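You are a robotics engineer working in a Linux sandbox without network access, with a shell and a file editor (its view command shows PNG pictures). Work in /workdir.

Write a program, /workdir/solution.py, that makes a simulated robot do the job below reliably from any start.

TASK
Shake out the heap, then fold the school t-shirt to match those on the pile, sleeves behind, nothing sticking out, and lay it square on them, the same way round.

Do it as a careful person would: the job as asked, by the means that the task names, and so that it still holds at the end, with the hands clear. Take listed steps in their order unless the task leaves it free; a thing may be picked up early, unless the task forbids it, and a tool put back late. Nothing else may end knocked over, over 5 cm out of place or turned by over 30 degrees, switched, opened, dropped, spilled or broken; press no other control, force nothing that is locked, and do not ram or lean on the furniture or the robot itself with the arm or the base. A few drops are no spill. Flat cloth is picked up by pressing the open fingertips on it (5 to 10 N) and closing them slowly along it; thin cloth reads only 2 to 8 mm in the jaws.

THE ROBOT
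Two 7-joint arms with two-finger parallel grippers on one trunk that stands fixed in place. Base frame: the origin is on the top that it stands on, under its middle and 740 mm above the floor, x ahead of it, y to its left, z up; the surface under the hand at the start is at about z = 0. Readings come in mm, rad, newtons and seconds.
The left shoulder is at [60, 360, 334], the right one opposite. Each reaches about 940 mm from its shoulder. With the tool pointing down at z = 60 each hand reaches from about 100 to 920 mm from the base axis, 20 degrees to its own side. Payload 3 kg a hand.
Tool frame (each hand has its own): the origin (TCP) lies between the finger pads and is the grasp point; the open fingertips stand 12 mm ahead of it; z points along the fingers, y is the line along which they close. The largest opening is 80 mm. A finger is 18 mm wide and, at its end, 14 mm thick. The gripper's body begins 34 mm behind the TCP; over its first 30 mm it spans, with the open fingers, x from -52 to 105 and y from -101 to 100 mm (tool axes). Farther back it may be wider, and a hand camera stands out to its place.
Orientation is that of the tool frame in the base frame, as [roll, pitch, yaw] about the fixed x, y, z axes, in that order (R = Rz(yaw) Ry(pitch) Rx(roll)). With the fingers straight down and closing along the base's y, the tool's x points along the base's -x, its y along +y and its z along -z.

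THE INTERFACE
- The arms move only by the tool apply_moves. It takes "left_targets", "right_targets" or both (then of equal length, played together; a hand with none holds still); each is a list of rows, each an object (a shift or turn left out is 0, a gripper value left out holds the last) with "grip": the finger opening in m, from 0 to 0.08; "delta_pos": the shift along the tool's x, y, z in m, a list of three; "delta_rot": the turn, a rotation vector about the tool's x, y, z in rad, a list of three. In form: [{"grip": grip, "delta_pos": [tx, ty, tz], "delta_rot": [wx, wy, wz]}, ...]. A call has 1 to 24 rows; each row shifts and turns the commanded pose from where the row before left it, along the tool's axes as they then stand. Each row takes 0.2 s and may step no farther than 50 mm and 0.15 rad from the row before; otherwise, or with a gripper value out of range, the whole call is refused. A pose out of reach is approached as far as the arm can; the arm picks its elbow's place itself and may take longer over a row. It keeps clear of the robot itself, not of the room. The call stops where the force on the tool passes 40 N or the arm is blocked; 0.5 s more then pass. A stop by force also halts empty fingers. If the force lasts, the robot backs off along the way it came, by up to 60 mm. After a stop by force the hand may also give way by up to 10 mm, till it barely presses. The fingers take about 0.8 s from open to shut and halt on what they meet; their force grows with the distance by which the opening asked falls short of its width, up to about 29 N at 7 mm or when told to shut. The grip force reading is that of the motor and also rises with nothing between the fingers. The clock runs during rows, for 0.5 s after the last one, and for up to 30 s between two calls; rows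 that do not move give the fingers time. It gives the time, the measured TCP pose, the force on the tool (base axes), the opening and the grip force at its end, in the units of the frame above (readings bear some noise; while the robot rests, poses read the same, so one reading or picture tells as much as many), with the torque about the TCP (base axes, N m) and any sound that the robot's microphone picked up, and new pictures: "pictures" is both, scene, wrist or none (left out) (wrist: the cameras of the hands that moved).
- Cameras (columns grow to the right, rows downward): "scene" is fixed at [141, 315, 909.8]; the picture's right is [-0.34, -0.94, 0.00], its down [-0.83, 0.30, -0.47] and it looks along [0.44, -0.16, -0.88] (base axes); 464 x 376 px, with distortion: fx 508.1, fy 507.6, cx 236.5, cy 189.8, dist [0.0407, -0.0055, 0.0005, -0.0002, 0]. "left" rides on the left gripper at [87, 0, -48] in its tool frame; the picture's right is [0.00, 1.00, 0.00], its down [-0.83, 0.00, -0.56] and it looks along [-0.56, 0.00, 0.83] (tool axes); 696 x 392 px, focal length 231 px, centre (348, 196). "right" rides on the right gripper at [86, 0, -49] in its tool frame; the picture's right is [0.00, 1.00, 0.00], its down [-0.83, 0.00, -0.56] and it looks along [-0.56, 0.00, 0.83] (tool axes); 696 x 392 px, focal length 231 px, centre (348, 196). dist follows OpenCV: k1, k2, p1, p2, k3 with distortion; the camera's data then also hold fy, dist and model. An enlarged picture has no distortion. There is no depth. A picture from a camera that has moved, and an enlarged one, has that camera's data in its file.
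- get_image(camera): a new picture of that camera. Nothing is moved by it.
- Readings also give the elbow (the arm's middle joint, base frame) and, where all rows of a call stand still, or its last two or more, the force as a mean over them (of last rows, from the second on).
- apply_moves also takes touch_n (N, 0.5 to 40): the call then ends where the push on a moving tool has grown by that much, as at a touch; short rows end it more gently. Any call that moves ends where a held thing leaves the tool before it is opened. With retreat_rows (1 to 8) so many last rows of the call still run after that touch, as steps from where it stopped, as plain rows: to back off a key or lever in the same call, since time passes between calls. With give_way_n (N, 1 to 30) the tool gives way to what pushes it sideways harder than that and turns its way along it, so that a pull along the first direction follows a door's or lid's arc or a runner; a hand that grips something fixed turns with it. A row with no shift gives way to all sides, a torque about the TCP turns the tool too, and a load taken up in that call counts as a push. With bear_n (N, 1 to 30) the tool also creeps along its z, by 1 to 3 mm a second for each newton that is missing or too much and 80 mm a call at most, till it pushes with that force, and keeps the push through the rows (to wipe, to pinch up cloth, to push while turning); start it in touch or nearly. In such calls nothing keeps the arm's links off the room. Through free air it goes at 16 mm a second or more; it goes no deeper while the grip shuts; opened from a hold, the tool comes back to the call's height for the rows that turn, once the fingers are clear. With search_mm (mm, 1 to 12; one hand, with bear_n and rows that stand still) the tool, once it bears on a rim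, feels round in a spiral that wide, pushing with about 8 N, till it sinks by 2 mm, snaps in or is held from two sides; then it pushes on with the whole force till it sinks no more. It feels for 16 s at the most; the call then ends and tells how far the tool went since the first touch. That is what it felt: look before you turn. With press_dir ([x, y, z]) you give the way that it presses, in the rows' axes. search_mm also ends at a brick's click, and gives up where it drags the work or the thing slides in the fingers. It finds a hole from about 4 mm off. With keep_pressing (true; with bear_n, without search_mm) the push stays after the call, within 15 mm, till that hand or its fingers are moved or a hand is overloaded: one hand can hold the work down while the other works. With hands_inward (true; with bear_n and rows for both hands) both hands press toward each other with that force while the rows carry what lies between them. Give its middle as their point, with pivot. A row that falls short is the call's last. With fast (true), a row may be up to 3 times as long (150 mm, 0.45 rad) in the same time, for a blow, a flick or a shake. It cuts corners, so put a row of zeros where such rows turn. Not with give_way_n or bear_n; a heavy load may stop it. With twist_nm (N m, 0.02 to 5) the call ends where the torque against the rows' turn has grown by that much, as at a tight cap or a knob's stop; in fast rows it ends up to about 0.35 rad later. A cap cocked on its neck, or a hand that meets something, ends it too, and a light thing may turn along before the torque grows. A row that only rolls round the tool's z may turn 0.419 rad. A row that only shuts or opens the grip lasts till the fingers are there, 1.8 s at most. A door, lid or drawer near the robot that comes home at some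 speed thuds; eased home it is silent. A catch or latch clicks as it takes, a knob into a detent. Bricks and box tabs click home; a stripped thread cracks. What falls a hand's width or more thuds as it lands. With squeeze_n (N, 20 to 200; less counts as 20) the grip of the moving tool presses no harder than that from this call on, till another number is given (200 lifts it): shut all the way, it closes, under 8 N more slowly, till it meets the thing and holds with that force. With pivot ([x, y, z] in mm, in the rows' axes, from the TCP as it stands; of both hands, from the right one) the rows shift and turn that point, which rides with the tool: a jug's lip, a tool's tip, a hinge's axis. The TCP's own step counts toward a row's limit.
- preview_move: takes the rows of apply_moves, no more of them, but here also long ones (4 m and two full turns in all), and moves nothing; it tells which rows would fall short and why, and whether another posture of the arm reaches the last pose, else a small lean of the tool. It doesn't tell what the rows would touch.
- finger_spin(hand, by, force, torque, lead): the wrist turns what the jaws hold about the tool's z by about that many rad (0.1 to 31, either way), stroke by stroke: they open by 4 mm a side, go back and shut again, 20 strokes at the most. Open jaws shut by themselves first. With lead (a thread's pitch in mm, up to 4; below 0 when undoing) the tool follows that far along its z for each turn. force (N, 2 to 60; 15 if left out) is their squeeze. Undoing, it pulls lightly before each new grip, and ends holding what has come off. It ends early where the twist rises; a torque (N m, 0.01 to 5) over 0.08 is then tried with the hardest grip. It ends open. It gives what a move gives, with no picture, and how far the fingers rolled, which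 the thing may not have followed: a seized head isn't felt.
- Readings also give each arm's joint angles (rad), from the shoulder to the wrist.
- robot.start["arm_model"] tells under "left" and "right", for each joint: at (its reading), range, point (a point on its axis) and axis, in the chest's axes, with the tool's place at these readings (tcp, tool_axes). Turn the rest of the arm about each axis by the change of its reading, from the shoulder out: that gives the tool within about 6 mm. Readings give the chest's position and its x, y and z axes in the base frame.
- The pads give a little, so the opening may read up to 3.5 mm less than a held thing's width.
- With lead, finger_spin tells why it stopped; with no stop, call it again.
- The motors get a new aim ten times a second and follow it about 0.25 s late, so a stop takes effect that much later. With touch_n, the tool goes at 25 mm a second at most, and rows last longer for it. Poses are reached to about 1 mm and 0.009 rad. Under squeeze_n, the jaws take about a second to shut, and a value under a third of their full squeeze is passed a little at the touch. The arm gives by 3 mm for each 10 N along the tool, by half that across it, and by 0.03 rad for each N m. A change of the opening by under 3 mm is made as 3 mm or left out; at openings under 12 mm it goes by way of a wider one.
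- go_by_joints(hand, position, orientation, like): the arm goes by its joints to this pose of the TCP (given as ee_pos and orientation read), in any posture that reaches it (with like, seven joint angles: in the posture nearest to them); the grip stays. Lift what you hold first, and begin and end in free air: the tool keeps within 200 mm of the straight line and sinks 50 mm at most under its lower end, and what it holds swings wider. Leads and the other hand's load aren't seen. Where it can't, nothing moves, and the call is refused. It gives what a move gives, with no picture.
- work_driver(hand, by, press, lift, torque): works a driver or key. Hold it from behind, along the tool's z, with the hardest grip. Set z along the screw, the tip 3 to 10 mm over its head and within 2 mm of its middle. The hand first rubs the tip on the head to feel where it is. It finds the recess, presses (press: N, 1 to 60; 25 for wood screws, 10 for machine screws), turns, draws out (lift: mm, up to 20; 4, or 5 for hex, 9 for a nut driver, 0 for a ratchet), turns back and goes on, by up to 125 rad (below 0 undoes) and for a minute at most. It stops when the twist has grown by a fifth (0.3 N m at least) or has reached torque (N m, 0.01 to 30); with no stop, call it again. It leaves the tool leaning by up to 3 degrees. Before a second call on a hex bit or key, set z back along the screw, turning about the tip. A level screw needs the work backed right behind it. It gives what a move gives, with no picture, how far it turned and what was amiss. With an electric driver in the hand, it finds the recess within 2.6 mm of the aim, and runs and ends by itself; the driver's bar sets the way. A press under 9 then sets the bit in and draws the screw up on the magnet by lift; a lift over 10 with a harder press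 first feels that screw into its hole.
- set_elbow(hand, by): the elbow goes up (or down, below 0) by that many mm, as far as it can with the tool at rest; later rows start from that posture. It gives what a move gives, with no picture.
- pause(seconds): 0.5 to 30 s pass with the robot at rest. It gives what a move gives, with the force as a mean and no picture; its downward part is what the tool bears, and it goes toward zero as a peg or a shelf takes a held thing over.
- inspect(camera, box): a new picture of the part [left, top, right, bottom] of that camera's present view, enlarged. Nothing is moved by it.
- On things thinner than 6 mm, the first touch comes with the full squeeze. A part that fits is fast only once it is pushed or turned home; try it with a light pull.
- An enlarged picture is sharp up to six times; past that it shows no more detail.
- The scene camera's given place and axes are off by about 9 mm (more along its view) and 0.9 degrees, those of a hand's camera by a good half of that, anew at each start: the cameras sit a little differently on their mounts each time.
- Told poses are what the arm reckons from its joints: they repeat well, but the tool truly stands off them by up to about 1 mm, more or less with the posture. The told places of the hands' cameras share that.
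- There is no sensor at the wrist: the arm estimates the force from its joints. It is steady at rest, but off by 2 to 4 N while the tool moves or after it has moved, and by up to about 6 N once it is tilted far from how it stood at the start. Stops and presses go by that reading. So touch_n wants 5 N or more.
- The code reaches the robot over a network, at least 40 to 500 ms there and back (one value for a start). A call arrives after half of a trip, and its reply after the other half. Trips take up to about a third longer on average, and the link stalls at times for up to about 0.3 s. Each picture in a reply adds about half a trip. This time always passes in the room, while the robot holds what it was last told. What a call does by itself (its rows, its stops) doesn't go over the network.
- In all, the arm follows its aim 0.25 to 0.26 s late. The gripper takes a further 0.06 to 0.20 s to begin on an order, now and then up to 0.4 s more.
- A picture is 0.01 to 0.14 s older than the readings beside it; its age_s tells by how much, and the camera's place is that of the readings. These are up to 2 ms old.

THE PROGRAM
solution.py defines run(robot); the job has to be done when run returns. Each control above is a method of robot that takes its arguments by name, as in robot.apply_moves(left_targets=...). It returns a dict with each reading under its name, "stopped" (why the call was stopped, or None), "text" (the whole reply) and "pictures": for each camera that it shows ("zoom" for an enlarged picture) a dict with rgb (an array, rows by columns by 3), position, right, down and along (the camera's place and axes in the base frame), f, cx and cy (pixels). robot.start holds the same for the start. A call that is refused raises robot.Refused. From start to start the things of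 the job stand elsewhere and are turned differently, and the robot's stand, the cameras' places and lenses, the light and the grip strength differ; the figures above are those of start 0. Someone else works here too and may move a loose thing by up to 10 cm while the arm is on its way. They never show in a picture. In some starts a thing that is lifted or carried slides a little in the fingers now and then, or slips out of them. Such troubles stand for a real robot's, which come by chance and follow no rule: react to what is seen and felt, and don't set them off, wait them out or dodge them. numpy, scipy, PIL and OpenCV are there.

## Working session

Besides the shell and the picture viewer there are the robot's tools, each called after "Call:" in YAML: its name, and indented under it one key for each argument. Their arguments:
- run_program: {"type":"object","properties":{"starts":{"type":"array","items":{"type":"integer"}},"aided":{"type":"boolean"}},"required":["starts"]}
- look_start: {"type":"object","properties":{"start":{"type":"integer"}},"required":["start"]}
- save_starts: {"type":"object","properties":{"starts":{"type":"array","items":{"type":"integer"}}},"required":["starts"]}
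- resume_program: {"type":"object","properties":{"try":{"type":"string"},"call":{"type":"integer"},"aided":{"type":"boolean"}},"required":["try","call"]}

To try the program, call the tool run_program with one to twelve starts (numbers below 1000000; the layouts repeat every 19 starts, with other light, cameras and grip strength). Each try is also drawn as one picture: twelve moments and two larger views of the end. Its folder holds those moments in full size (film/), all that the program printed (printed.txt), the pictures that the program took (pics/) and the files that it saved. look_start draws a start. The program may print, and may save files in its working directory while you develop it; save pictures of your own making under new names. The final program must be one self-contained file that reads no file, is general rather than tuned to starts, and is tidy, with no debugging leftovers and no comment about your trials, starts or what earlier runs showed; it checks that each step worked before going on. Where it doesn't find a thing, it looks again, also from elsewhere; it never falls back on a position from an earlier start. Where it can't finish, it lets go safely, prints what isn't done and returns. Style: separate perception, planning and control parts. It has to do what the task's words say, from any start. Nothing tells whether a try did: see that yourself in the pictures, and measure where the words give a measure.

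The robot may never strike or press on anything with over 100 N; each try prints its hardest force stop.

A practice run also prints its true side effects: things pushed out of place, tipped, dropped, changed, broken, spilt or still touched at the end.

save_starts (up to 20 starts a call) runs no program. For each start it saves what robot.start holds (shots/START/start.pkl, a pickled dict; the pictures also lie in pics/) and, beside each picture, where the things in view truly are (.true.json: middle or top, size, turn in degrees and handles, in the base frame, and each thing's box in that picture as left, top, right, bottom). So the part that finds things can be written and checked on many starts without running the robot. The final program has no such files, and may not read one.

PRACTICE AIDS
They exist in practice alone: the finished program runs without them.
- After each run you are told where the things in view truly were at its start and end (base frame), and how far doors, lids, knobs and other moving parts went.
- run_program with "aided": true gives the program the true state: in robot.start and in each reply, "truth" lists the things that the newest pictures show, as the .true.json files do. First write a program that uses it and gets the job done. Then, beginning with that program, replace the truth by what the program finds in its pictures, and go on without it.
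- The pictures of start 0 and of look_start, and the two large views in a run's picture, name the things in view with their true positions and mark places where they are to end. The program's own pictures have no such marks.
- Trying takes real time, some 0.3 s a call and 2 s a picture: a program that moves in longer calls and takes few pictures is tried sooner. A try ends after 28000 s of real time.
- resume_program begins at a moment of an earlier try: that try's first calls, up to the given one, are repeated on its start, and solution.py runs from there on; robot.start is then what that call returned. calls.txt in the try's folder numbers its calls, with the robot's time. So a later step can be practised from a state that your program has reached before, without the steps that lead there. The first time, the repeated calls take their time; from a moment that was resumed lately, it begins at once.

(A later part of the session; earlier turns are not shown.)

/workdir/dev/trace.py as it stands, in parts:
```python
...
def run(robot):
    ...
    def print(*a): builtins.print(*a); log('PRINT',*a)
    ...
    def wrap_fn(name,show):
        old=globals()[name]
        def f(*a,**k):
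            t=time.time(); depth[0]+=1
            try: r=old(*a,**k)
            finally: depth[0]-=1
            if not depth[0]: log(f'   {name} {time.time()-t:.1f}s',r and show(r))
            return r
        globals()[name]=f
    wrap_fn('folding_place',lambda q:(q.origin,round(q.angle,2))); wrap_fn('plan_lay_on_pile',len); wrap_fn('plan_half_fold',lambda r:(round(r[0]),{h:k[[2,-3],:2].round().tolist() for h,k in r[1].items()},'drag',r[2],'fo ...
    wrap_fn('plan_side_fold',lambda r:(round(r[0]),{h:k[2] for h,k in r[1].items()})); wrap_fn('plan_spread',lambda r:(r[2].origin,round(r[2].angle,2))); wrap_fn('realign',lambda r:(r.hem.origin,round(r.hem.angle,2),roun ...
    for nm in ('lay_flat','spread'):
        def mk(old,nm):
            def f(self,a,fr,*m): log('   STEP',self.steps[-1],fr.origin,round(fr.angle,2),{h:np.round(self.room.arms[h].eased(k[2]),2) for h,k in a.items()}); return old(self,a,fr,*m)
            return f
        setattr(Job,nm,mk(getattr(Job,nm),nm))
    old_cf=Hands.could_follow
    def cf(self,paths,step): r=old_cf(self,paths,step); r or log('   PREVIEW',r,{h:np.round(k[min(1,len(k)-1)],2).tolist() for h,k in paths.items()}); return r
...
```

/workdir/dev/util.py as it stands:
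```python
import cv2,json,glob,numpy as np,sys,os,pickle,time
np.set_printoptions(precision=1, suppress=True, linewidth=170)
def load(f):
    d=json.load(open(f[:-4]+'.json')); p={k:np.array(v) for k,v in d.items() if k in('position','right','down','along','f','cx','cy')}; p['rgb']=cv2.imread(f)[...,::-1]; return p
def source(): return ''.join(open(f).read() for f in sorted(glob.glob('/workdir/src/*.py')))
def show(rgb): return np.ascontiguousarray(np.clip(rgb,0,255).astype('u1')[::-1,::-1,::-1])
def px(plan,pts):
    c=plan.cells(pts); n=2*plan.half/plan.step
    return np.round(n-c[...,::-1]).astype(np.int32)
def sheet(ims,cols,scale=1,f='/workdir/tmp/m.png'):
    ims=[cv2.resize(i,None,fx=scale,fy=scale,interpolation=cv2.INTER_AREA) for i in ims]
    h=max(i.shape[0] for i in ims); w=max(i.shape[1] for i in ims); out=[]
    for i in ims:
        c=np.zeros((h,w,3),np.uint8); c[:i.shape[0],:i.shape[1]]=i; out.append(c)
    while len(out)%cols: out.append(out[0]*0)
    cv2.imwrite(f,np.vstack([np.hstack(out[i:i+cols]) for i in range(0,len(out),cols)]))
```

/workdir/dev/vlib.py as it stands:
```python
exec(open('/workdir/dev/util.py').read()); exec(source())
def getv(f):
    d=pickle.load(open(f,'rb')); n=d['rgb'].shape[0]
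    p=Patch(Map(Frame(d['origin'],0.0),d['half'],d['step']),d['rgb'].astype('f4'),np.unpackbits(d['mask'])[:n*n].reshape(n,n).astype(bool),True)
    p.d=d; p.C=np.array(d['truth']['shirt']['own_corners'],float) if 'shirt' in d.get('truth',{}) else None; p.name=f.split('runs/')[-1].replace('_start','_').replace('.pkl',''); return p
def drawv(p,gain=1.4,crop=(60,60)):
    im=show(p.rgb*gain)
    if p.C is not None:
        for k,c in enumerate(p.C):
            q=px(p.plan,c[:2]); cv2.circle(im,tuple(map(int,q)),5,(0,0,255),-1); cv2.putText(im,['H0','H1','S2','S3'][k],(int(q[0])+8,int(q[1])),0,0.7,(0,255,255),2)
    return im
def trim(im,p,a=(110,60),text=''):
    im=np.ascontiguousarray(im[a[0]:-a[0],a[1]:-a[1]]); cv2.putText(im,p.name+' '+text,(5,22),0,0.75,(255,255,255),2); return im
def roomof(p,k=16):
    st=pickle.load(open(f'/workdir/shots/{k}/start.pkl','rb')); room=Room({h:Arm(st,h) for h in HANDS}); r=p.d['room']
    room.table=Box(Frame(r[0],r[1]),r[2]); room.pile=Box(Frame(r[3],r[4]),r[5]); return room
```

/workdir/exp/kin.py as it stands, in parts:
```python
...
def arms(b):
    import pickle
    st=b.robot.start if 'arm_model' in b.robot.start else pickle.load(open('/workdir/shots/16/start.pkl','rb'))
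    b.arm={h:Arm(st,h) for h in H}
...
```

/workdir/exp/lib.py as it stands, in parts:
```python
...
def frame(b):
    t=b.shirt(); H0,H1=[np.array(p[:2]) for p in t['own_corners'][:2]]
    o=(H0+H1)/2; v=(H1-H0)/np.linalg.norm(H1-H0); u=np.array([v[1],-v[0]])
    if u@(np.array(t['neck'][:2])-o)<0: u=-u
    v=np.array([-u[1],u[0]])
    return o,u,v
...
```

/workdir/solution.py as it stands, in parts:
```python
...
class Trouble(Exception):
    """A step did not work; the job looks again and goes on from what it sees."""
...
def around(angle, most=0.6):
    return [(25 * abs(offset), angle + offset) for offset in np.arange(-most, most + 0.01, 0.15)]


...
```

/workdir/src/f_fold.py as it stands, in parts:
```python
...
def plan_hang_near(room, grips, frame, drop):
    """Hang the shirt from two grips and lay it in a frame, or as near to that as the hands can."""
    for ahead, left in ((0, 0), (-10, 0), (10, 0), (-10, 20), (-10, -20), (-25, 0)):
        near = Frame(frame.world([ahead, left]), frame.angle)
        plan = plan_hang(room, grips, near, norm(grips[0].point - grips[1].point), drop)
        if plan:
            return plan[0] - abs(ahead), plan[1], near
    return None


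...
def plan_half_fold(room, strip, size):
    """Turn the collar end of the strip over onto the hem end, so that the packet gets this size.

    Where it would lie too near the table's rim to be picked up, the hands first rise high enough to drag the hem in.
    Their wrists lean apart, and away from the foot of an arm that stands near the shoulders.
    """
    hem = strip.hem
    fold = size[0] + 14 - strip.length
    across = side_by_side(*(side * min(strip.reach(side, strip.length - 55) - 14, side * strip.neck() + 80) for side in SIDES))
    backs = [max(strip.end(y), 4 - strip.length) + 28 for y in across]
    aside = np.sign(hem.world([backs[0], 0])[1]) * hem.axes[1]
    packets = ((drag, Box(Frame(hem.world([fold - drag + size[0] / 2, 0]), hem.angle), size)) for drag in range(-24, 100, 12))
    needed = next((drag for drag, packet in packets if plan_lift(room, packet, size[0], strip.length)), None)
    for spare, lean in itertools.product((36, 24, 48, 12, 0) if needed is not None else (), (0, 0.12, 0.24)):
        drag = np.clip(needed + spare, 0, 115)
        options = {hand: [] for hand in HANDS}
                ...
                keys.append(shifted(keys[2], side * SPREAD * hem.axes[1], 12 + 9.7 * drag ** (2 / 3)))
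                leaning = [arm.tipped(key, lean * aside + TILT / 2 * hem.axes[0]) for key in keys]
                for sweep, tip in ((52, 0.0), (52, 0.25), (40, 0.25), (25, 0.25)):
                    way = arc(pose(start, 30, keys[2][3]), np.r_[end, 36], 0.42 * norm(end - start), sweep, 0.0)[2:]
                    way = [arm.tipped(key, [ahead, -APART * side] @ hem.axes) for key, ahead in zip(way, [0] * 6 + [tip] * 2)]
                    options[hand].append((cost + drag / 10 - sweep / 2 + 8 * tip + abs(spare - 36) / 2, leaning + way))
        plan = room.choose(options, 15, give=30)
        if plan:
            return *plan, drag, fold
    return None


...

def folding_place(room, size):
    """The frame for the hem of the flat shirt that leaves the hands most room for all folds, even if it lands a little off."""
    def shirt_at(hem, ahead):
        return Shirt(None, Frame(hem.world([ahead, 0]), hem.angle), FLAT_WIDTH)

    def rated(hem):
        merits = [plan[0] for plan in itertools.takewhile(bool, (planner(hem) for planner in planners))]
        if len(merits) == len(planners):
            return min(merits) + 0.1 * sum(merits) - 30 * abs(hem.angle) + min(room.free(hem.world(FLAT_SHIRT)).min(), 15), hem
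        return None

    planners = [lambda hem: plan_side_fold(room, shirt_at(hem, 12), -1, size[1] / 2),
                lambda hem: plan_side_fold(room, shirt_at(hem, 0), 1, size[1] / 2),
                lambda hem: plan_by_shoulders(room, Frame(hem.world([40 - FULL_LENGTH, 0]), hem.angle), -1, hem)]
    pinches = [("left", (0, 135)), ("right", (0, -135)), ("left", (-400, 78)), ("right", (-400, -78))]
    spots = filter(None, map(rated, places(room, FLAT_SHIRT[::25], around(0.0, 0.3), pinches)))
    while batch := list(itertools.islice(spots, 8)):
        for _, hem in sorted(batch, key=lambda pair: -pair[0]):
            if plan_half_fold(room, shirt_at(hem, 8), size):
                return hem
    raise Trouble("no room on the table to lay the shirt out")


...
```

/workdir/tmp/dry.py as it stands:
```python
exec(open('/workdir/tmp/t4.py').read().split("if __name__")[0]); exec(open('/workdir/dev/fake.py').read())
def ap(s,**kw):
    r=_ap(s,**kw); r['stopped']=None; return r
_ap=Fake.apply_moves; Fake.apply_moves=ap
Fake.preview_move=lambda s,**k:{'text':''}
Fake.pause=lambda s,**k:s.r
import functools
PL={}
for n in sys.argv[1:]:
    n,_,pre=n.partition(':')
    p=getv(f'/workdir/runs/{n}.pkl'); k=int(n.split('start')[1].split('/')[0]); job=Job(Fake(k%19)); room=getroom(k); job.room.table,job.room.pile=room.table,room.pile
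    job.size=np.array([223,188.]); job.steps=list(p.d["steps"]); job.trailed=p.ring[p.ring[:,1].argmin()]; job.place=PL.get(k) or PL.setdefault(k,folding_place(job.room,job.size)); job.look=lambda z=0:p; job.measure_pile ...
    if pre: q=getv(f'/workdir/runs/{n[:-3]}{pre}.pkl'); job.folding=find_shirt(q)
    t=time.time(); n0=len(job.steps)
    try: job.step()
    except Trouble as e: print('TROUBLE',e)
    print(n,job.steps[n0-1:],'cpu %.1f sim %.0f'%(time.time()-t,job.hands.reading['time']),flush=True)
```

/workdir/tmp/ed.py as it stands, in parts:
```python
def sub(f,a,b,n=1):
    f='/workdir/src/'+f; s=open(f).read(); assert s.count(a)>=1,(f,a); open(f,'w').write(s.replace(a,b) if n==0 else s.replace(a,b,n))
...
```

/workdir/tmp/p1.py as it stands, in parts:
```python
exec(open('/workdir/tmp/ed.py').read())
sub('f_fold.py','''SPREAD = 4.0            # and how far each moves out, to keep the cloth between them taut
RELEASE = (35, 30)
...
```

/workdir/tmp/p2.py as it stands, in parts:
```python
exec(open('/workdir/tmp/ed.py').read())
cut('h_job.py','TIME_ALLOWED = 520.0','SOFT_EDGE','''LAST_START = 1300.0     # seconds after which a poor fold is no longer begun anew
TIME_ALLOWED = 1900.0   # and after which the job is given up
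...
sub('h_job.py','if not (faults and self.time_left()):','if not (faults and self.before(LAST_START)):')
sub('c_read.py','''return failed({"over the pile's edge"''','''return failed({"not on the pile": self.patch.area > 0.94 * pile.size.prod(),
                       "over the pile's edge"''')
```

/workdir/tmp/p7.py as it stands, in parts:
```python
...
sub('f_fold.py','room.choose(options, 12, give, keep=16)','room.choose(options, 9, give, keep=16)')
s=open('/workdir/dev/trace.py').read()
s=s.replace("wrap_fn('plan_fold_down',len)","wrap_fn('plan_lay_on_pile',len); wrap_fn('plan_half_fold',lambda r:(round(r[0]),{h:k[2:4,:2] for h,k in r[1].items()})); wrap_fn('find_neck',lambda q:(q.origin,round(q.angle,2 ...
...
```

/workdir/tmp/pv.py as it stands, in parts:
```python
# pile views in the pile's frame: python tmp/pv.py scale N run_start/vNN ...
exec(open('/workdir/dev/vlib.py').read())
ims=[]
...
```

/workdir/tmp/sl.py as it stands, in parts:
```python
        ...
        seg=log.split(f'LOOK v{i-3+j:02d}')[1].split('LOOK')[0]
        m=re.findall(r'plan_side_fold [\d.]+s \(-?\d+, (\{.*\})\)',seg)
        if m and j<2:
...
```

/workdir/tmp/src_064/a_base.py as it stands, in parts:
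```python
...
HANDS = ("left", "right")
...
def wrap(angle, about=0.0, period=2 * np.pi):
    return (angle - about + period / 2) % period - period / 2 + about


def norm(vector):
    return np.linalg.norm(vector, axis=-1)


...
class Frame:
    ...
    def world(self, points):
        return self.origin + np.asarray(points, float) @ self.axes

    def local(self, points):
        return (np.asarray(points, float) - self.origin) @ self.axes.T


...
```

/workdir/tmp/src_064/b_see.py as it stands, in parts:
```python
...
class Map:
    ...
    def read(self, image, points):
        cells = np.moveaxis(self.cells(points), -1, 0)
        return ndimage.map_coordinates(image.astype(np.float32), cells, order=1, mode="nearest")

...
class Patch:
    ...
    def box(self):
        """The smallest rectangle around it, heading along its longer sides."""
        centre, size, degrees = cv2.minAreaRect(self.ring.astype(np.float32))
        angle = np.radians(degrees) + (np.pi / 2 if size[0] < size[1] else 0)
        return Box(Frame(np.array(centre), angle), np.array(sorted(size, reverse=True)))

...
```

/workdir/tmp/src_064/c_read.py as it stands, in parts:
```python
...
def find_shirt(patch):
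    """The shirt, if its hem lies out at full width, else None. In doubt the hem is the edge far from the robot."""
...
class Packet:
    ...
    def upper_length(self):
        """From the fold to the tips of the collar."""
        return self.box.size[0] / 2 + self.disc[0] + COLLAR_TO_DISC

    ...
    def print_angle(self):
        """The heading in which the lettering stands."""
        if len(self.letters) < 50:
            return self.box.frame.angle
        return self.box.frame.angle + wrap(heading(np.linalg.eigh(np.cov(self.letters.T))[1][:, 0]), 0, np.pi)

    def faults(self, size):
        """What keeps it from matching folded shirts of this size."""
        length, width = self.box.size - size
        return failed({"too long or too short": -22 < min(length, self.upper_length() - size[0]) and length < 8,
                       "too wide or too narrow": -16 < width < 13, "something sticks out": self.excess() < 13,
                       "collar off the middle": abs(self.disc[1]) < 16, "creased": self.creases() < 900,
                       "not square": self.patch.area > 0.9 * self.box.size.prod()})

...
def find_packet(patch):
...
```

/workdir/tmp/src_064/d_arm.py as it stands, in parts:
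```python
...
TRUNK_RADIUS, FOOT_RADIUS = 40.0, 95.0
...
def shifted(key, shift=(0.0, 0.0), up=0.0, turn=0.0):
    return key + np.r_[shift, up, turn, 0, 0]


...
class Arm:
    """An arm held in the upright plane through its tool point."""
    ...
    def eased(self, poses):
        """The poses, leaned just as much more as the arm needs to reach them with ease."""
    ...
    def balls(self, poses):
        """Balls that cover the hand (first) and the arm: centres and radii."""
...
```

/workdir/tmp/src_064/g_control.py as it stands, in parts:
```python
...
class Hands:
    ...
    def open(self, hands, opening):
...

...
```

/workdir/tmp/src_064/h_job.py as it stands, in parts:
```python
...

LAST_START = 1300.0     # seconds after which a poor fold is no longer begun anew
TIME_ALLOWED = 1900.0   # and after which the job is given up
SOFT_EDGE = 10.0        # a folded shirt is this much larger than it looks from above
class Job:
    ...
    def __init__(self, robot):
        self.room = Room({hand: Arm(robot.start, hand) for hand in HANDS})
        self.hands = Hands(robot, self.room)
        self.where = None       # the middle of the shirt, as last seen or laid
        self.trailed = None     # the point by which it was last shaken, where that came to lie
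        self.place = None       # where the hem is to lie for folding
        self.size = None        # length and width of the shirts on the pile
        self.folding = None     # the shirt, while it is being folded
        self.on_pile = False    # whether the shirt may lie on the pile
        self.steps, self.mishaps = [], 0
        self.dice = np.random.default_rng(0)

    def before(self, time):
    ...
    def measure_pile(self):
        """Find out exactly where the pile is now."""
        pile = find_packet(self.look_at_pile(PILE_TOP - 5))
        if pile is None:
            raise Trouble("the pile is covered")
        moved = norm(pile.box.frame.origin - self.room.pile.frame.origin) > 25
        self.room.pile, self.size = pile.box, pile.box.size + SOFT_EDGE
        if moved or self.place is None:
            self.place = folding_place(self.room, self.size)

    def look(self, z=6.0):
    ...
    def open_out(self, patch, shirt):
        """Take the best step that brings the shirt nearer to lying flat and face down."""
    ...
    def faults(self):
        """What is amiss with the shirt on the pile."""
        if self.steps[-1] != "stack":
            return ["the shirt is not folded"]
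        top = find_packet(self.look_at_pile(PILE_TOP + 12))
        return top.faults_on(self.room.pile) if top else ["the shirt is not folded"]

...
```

View /workdir/tmp/m.png

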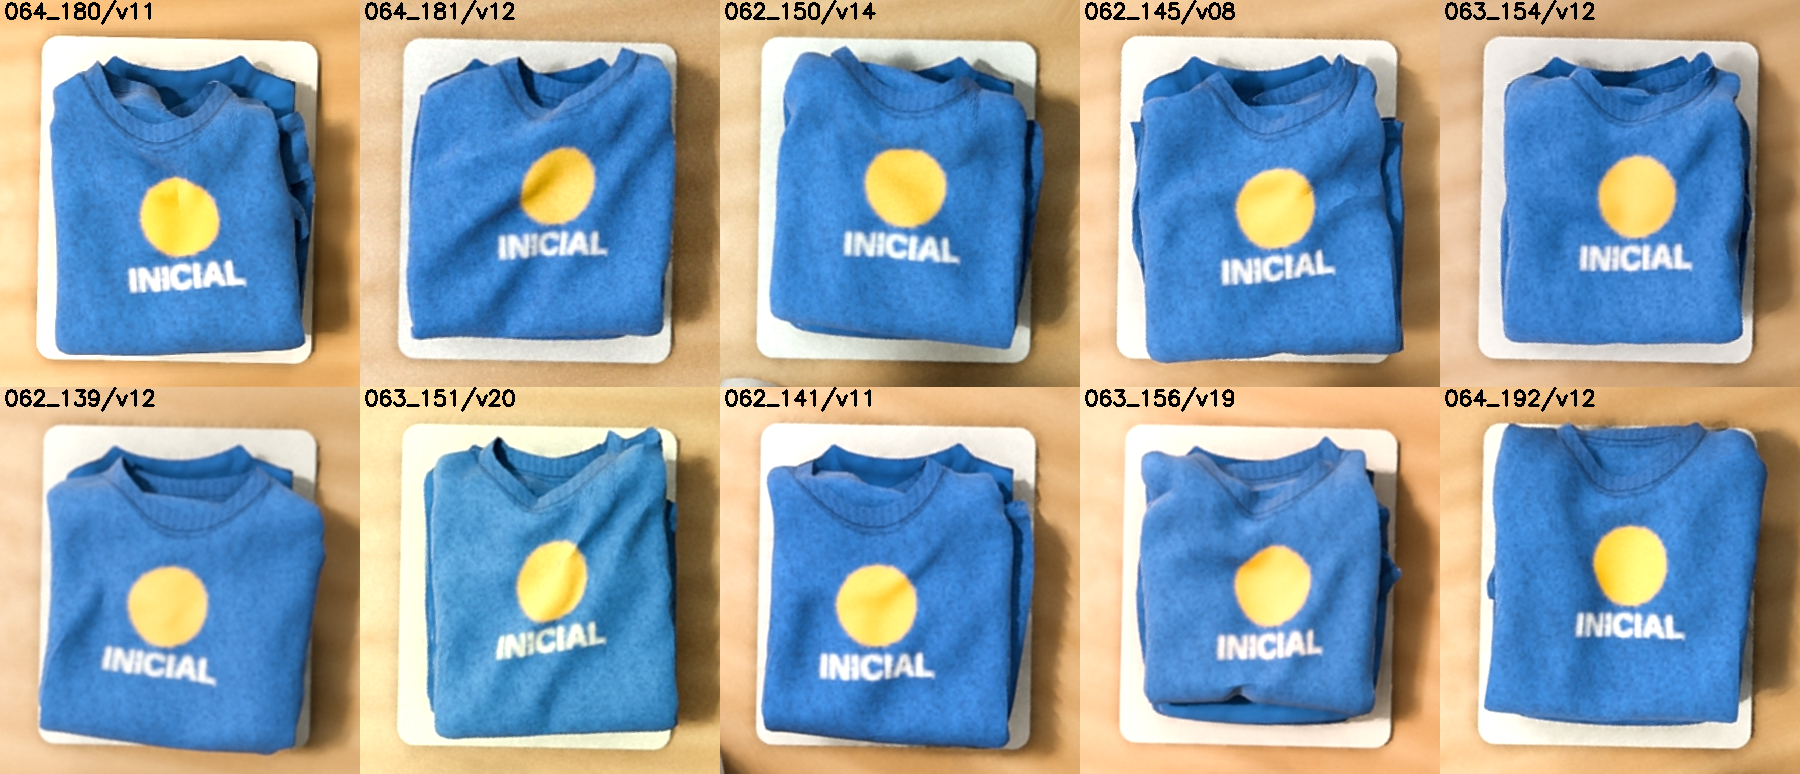

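```bash
cd /workdir; grep -h -A12 Traceback runs/05[5-9]_*/log.txt runs/06*_*/log.txt | grep -E '^[A-Za-z]*(Error|Stop|Trouble)' | sort | uniq -c; cat src/b_see.py
```

```text
# ---------------------------------------------------------------- perception

RING_STEP = 2.0     # spacing of the points of an outline
PILE_TOP = 50.0


@dataclass
class Map:
    """A square top view of a level plane; rows run ahead, columns to the left."""
    frame: Frame
    half: float
    step: float = 1.0

    def points(self):
        ticks = np.arange(-self.half, self.half + self.step / 2, self.step)
        return self.frame.world(np.stack(np.meshgrid(ticks, ticks, indexing="ij"), -1))

    def world(self, cells):
        return self.frame.world(np.asarray(cells) * self.step - self.half)

    def cells(self, points):
        return (self.frame.local(points) + self.half) / self.step

    def read(self, image, points):
        cells = np.moveaxis(self.cells(points), -1, 0)
        return ndimage.map_coordinates(image.astype(np.float32), cells, order=1, mode="nearest")

    def draw(self, picture, z=0.0):
        """The picture laid out on the plane at height z, and where it covers it."""
        column, row, seen = project(picture, self.points(), z)
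        rgb = cv2.remap(np.ascontiguousarray(picture["rgb"]), column.astype(np.float32),
                        row.astype(np.float32), cv2.INTER_CUBIC, borderMode=cv2.BORDER_REPLICATE)
        return rgb.astype(np.float32), seen


def project(picture, points, z):
    """Column and row of table points at height z, and whether they are in view."""
    rays = np.concatenate([points, np.full_like(points[..., :1], z)], -1) - picture["position"]
    depth = np.maximum(rays @ picture["along"], 1.0)
    column = picture["cx"] + picture["f"] * (rays @ picture["right"]) / depth
    row = picture["cy"] + picture["f"] * (rays @ picture["down"]) / depth
    rows, columns = picture["rgb"].shape[:2]
    return column, row, (column > 1) & (column < columns - 2) & (row > 1) & (row < rows - 2)


def corrected(picture, mount):
    """The picture with its camera turned and shifted as it truly sits: a rotation vector and a shift, in its own axes."""
    axes = np.array([picture[name] for name in ("right", "down", "along")], float)
    right, down, along = Rotation.from_rotvec(mount[:3]).as_matrix().T @ axes
    return {**picture, "position": picture["position"] + mount[3:] @ axes, "right": right, "down": down, "along": along}


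def fit_mount(sightings):
    """How a camera truly sits, from (picture, point) sightings of one mark on top of the pile."""
    pixels = [project(picture, point, PILE_TOP)[:2] for picture, point in sightings]

    def misfit(values):
        errors = [np.subtract(project(corrected(picture, values[:6]), values[6:8], values[8])[:2], pixel)
                  for (picture, _), pixel in zip(sightings, pixels)]
        return np.r_[np.ravel(errors) / 0.6, values[:3] / 0.01, values[3:6] / 5, (values[8] - PILE_TOP) / 2]

    guess = np.r_[np.zeros(6), sightings[0][1], PILE_TOP]
    return optimize.least_squares(misfit, guess, x_scale=[0.01] * 3 + [5] * 6, loss="soft_l1", f_scale=2).x[:6]


def log_colour(rgb, blur):
    return np.log(cv2.GaussianBlur(rgb, (0, 0), blur) + 6)


def is_blue(rgb, blur=1.0):
    colour = log_colour(rgb, blur)
    return colour[..., 2] - colour[..., 0] > 0.28


def room_angle(pictures, centre):
    """The heading, up to quarter turns, that most straight lines around a point share."""
    plan = Map(Frame(centre, 0.0), 700, 4)
    weight = np.zeros(180)
    for picture in pictures:
        rgb, seen = plan.draw(picture)
        grey = log_colour(rgb, 1.5).mean(-1)
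        slope = np.stack(np.gradient(grey), -1)[ndimage.binary_erosion(seen, iterations=5)]
        bins = np.round(heading(slope) / (np.pi / 2) * 180).astype(int) % 180
        weight += np.bincount(bins, np.minimum(norm(slope), 0.04), 180)
    return wrap(ndimage.gaussian_filter1d(weight, 2, mode="wrap").argmax() * np.pi / 360, 0, np.pi / 2)


def table_region(picture, plan):
    """The smooth, warm-coloured stretch that surrounds the robot's foot, and what is in view."""
    colour = log_colour(picture["rgb"].astype(np.float32), 1.3)
    warmth = colour[..., 0] - colour[..., 2]
    grey = np.percentile(warmth[warmth > -0.2], 20)
    slope = np.hypot(*np.gradient(colour[..., 0]))
    smooth = ndimage.binary_opening((slope < 0.035) & (warmth > grey + 0.25), np.ones((5, 5)))
    column, row, seen = project(picture, plan.points(), 0.0)
    labels = ndimage.map_coordinates(ndimage.label(smooth)[0], [row, column], order=0) * seen
    near = labels[(norm(plan.points()) < 400) & (labels > 0)]
    return labels == (np.bincount(near).argmax() if len(near) else -1), seen


def find_table(pictures):
    """The table top, as far as the pictures agree on it, or None."""
    plan = Map(Frame(np.zeros(2), 0.0), 1200, 5)
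    votes, views = np.sum([table_region(picture, plan) for picture in pictures], 0)
    points = plan.points()[votes >= np.clip(views, 1, 2)]
    if len(points) * plan.step ** 2 < 1e5:
        return None
    frame = Frame(np.zeros(2), room_angle(pictures, points.mean(0)))
    low, high = np.percentile(frame.local(points), [0.1, 99.9], 0)
    return Box.between(frame, low, high).grown(10)


def trim_table(table, picture):
    """The table with its far rim moved to where a good picture shows the darker furniture behind it begin."""
    half = table.size / 2
    rim = Frame(table.frame.world([half[0], table.frame.local([0, 0])[1]]), table.frame.angle)
    grey = log_colour(Map(rim, 350).draw(picture)[0], 1.5).mean(-1)
    darkening = np.percentile(grey[327:363] - grey[333:369], 75, 1)
    return Box.between(table.frame, -half, half + [darkening.argmax() - 22, 0]) if darkening.max() > 0.15 else table


@dataclass
class Patch:
    """One connected piece of blue cloth in a top view."""
    plan: Map
    rgb: np.ndarray
    mask: np.ndarray
    whole: bool

    def __post_init__(self):
        self.area = self.mask.sum() * self.plan.step ** 2
        self.centre = self.plan.world(np.argwhere(self.mask).mean(0))
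        contours = cv2.findContours(self.mask.astype(np.uint8), cv2.RETR_EXTERNAL, cv2.CHAIN_APPROX_NONE)[0]
        ring = self.plan.world(max(contours, key=len)[:, 0, ::-1])
        ring = ndimage.gaussian_filter1d(ring, 1.5, axis=0, mode="wrap")
        if cv2.contourArea(ring.astype(np.float32), True) < 0:
            ring = ring[::-1]
        along = np.r_[0, np.cumsum(norm(np.diff(ring, axis=0)))]
        ticks = np.arange(0, along[-1], RING_STEP)
        self.ring = np.stack([np.interp(ticks, along, c) for c in ring.T], -1)

    def depths(self):
        return (ndimage.distance_transform_edt(self.mask) - ndimage.distance_transform_edt(~self.mask)) * self.plan.step

    def depth(self, points):
        """How far points lie inside the outline."""
        return self.plan.read(self.depths, points)

    def nearest(self, point):
        return self.ring[norm(self.ring - point).argmin()]

    def box(self):
        """The smallest rectangle around it, heading along its longer sides."""
        centre, size, degrees = cv2.minAreaRect(self.ring.astype(np.float32))
        angle = np.radians(degrees) + (np.pi / 2 if size[0] < size[1] else 0)
        return Box(Frame(np.array(centre), angle), np.array(sorted(size, reverse=True)))

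    def marks(self):
        """The points of the chest print that show: those of the disc, and those of the lettering."""
        colour = log_colour(self.rgb, 0.8 / self.plan.step)
        inner = ndimage.binary_erosion(self.mask, iterations=max(1, int(4 / self.plan.step)))
        pale = inner & (colour[..., 0] > np.median(colour[..., 0][self.mask]) + 0.6)
        warmth = colour[..., 0] - colour[..., 2]
        disc = ndimage.binary_opening(pale & (warmth > 0.35), iterations=max(1, int(2 / self.plan.step)))
        rim = ndimage.binary_dilation(disc, iterations=max(2, int(7 / self.plan.step)))
        return [self.plan.world(np.argwhere(m)) for m in (disc, pale & ~rim & (warmth > -0.3))]


def hidden_by(box, picture, points, z):
    """Which points at height z the pile hides from a camera."""
    eye = np.asarray(picture["position"])
    shares = [(eye[2] - height) / (eye[2] - z) for height in (z, PILE_TOP / 2, PILE_TOP + 4)]
    return np.min([box.distance(eye[:2] + (points - eye[:2]) * share) for share in shares], 0) < 15


def find_patches(picture, plan, z, allowed=None):
    """The pieces of blue cloth in a picture, taken to lie at height z, largest first."""
    rgb, seen = plan.draw(picture, z)
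    blue = is_blue(rgb, 1.0 / plan.step) & seen
    if allowed is not None:
        blue &= allowed(plan.points())
    labels, count = ndimage.label(ndimage.binary_opening(ndimage.binary_fill_holes(blue), iterations=2))
    unseen = ~ndimage.binary_erosion(seen, iterations=3)
    masks = [labels == k for k in range(1, count + 1)]
    patches = [Patch(plan, rgb, m, not (m & unseen).any()) for m in masks if m.sum() * plan.step ** 2 > 6000]
    return sorted(patches, key=lambda patch: -patch.area)


def printed_box(patch):
    """The rectangle of a folded shirt that lies front up, heading toward its collar, or None."""
    box = patch.box()
    disc, letters = patch.marks()
    cell = patch.plan.step ** 2
    if len(disc) * cell < 500 or len(letters) * cell < 100 or patch.area < 0.8 * box.size.prod():
        return None
    quarters = round(wrap(heading(disc.mean(0) - np.median(letters, 0)) - box.frame.angle) / (np.pi / 2))
    size = box.size[::-1] if quarters % 2 else box.size
    return Box(Frame(box.frame.origin, wrap(box.frame.angle + quarters * np.pi / 2)), size)


def find_pile(patches):
    """The pile among the patches: a folded shirt with a pale board showing around it."""
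    for patch in patches:
        box = printed_box(patch)
        if box is None or not patch.whole or not 150 < box.size.min() < box.size.max() < 310:
            continue
        colour = log_colour(patch.rgb, 0.5)
        warmth = colour[..., 0] - colour[..., 2]
        away = box.distance(patch.plan.points())
        board, beyond = warmth[(away > 2) & (away < 14)], warmth[(away > 45) & (away < 70)]
        if np.percentile(board, 35) < np.median(beyond) - 0.15:
            return box
    return None


def find_things(pictures, feet):
    """The table that the robot's feet stand on, the pile, and the middle of the heap; None if one is missing."""
    table = find_table(pictures)
    if table is None:
        return None
    plan = Map(Frame(np.zeros(2), 0.0), 1000, 3)
    views = [find_patches(picture, plan, 40, lambda points: table.distance(points) < 350) for picture in pictures]
    pile = min(filter(None, map(find_pile, views)), key=lambda box: box.size.prod(), default=None)
    heaps = [patch for view in views for patch in view if pile and pile.distance(patch.centre) > 60 and patch.whole and patch.area > 15000]
    if not heaps:
        return None
    heap = min(heaps, key=lambda patch: max(table.distance(patch.centre), 0) + patch.area / 1000)
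    square = unit(table.frame.angle + np.arange(4) * np.pi / 2)
    known = table.frame.local(np.concatenate([table.corners(), heap.centre + 100 * square, *(foot + 75 * square for foot in feet)]))
    return Box.between(table.frame, known.min(0), known.max(0)), pile, heap.centre


def find_tips(patch):
    """Where the outline comes to a point, as indices of the ring."""
    ring, span = patch.ring, int(30 / RING_STEP)
    turn = wrap(heading(np.roll(ring, -span, 0) - ring) - heading(ring - np.roll(ring, span, 0)))
    peaks = signal.find_peaks(np.tile(turn, 3), height=0.6, distance=span * 0.8)[0] - len(ring)
    return peaks[(peaks >= 0) & (peaks < len(ring))]


def inward(patch, point):
    """The heading from a point of the outline into the cloth."""
    cells = np.argwhere(patch.mask)
    near = cells[norm(cells - patch.plan.cells(point)) * patch.plan.step < 45]
    return heading(patch.plan.world(near.mean(0)) - point)
```

```bash
cd /workdir; cat > tmp/ft.py <<'EOF'
exec(open('/workdir/dev/vlib.py').read())
import re
st=pickle.load(open('/workdir/shots/16/start.pkl','rb')); arms={h:Arm(st,h) for h in HANDS}
def gap(h,key):
    arm=arms[h]; o=arms['left' if h=='right' else 'right']; c,r=arm.balls(arm.eased(key)); away=c-o.shoulder; away[...,2]=np.maximum(away[...,2],0); g=norm(away)-r-FOOT_RADIUS; return round(g.min()),g.argmin()
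out=[]
for f in sorted(glob.glob('/workdir/runs/06[1234]_*/log.txt')):
    for m in re.findall(r'plan_side_fold [\d.]+s \(-?\d+, (\{.*\})\)',open(f).read()):
        for h,k in eval(m.replace('array','np.array')).items():
            g=gap(h,shifted(k,up=40)); out.append((g,f[14:26],h,k[:2].round().tolist()))
seen=set()
for o in sorted(out):
    if o[1] not in seen and len(seen)<14: seen.add(o[1]); print(o)
EOF
python tmp/ft.py
```

```text
((23, np.int64(3)), '064_start175', 'right', [184.0, 260.0])
((36, np.int64(2)), '062_start148', 'left', [220.0, -196.0])
((36, np.int64(8)), '063_start155', 'right', [287.0, 260.0])
((40, np.int64(8)), '063_start156', 'right', [289.0, 256.0])
((47, np.int64(8)), '063_start162', 'right', [311.0, 256.0])
((51, np.int64(8)), '062_start146', 'right', [280.0, 240.0])
((55, np.int64(8)), '063_start151', 'right', [312.0, 245.0])
((56, np.int64(8)), '062_start138', 'right', [321.0, 248.0])
((57, np.int64(8)), '064_start181', 'right', [323.0, 249.0])
((59, np.int64(8)), '064_start176', 'right', [319.0, 243.0])
((60, np.int64(8)), '063_start159', 'right', [307.0, 237.0])
((61, np.int64(8)), '063_start152', 'right', [321.0, 241.0])
((61, np.int64(8)), '064_start177', 'right', [324.0, 243.0])
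((64, np.int64(4)), '063_start154', 'right', [254.0, 216.0])
```

```bash
cd /workdir; python - <<'EOF'
exec(open('/workdir/tmp/ed.py').read())
sub('f_fold.py','''def folding_place(room, size):
    """The frame for the hem of the flat shirt that leaves the hands most room for all folds, even if it lands a little off."""''',
'''def folding_places(room, size):
    """Frames for the hem of the flat shirt, first those that leave the hands most room for all folds, even if it lands a little off."""''')
sub('f_fold.py','around(0.0, 0.3)','around(0.0, 0.15)')
sub('f_fold.py','''            if plan_half_fold(room, shirt_at(hem, 8), size):
                return hem
    raise Trouble("no room on the table to lay the shirt out")
''','''            if plan_half_fold(room, shirt_at(hem, 8), size):
                yield hem
''')
sub('f_fold.py','            return *plan, drag, fold\n','            return plan\n')
sub('f_fold.py','fold = size[0] + 14 - strip.length','fold = size[0] + 12 - strip.length')
sub('h_job.py','''        self.place = None       # where the hem is to lie for folding
''','''        self.place = None       # where the hem is to lie for folding
        self.places = iter(())  # and where else it might
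''')
sub('h_job.py','''            self.place = folding_place(self.room, self.size)
''','''            self.places = folding_places(self.room, self.size)
            self.change_place()

    def change_place(self):
        self.place = next(self.places, self.place)
        if self.place is None:
            raise Trouble("no room on the table to lay the shirt out")
''')
sub('h_job.py','''            self.folding = None
            return self.open_out(patch, find_shirt(patch))
''','''            self.folding = None
            if stuck:
                self.change_place()
            return self.open_out(patch, find_shirt(patch))
''')
sub('c_read.py','-22 < min(length, self.upper_length() - size[0]) and length < 8,','-23 < length < 8 and -28 < self.upper_length() - size[0] < -2,')
sub('h_job.py','LAST_START = 1300.0','LAST_START = 1500.0'); sub('h_job.py','TIME_ALLOWED = 1900.0','TIME_ALLOWED = 2100.0')
s=open('/workdir/dev/trace.py').read()
s=s.replace("wrap_fn('folding_place',lambda q:(q.origin,round(q.angle,2))); ","").replace(",'drag',r[2],'fold',round(r[3])))","))")
open('/workdir/dev/trace.py','w').write(s)
EOF
./mk.sh; python -m pyflakes solution.py 2>/dev/null; grep -n "folding_place\b" -r src tmp/dry.py dev/*.py; sed -i 's/folding_place(job.room,job.size)/next(folding_places(job.room,job.size))/' tmp/dry.py; python tmp/feat.py table '06[234]_*' | awk '{print $1,$3,$4,$6,$8,$9,$10,$11,$12,$13,$14,$17,$18,$19,$20,$21,$22,$23,$24}' | grep -v '\[\] *$' | grep "'"
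```

```text
tmp/dry.py:12:    job.size=np.array([223,188.]); job.steps=list(p.d["steps"]); job.trailed=p.ring[p.ring[:,1].argmin()]; job.place=PL.get(k) or PL.setdefault(k,folding_place(job.room,job.size)); job.look=lambda z=0:p; job.measure_pile=lambda:None; job.hands.straighten=lambda:None
062_139/v10 [221.5 194.5] 3 4 disc [-5.4 9.9] upper 221 fill long or too short']    
062_145/v06 [228.6 198.8] 6 60 disc [-2.9 -6.3] upper 227 fill long or too short']    
062_148/v07 [227.8 208.6] 6 385 disc [ 0.9 -3. ] upper 0.95 ['too long or too short', 'too wide
062_150/v12 [227. 190.2] 6 175 disc [-3.6 -0.4] upper 226 fill long or too short']    
063_154/v10 [225.7 180.7] 4 441 disc [ -3. -10.5] upper 226 ['too long or too short']   
063_155/v17 [217.4 198.8] 8 138 disc [-14.8 -16.2] upper 210 fill off the middle']     
063_157/v07 [217.2 189.3] 4 4 disc [ -6.5 -16.7] upper 218 ['collar off the middle']    
063_159/v07 [221.9 195.4] 14 18 disc [-5.3 -8.6] upper 222 fill sticks out']      
063_159/v17 [211.5 202.2] 6 202 disc [ -5.2 -13.5] upper 217 ['too wide or too narrow']   
063_160/v08 [219.5 212. exc crease 87 disc [-13.9 10.9] upper 212 ['too wide or too narrow', 'something sticks out']
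063_164/v24 [218. 168.7] 4 0 disc [-7.9 -4. ] upper 217 ['too wide or too narrow']   
064_184/v09 [214.1 196.4] 9 858 disc [-20.2 -21. ] upper 203 ['collar off the middle']    
```

```bash
cd /workdir; cat > tmp/bias.py <<'EOF'
exec(open('/workdir/dev/vlib.py').read())
import re
T=[];P=[]
for d in sorted(glob.glob('/workdir/runs/06[234]_*')):
    log=open(d+'/log.txt').read()
    for m in re.finditer(r"LOOK v(\d\d) (look|look_at_pile)\(.*after \['(fold|stack)'\] area (\d+)",log):
        if int(m.group(4))>60000 or (m.group(2)=='look')!=(m.group(3)=='fold'): continue
        p=getv(f'{d}/v{m.group(1)}.pkl'); q=find_packet(p)
        if not q: continue
        t=p.d['truth']['shirt']; pile=roomof(p).pile.frame
        if m.group(3)=='fold': fr=q.box.frame; T.append([q.disc[1],fr.local(t['neck'][:2])[1],fr.local(t['centre'][:2])[1],100*wrap(q.print_angle()-fr.angle),*q.box.size])
        else: P.append([pile.local(q.box.frame.world(q.disc))[1],pile.local(t['neck'][:2])[1],*pile.local(t['centre'][:2]),100*wrap(q.print_angle()-pile.angle),*pile.local(p.ring).min(0),*pile.local(p.ring).max(0)])
np.set_printoptions(precision=1,suppress=True)
print('table disc_y neck_y c_y ang L W',len(T),np.mean(T,0),np.std(T,0)); print('pile disc_y neck_y cx cy ang lo hi',len(P),np.mean(P,0),np.std(P,0))
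EOF
python tmp/bias.py
```

```text
table disc_y neck_y c_y ang L W 45 [ -3.1  -4.2  -2.8   0.8 216.1 189.5] [ 7.9 10.9  3.1  6.   6.5  8.4]
pile disc_y neck_y cx cy ang lo hi 33 [  -5.1   -6.7  -11.5   -1.2    0.3 -111.8 -100.8  109.7   98.4] [ 8.5 12.4  5.8  4.4  6.9  5.7  4.8  3.9  4.2]
```

```bash
cd /workdir; python - <<'EOF'
exec(open('/workdir/tmp/ed.py').read())
sub('h_job.py','if self.steps[-1] != "stack":','if self.steps[-1:] != ["stack"]:')
EOF
./mk.sh; timeout 280 python tmp/dry.py 064_start175/v05 064_start174/v08:v06 064_start173/v07:v04 064_start175/v02; cp -r src tmp/src_065; cp solution.py tmp/solution_065.py; tail -5 solution.py; grep -c "" solution.py
```

```text
064_start175/v05 ['shoulders', 'flat', 'fold'] cpu 3.1 sim 15
064_start174/v08 ['fold', 'fold'] cpu 0.3 sim 13
064_start173/v07 ['fold', 'fold', 'stack'] cpu 0.8 sim 24
064_start175/v02 ['shake', 'ends'] cpu 0.2 sim 17
        faults = [str(trouble)]
    with contextlib.suppress(Trouble):
        job.hands.set_down()
        job.hands.travel({})
    print("Not done: " + ", ".join(faults) if faults else "Done: the shirt lies folded on the pile.")
1817
```

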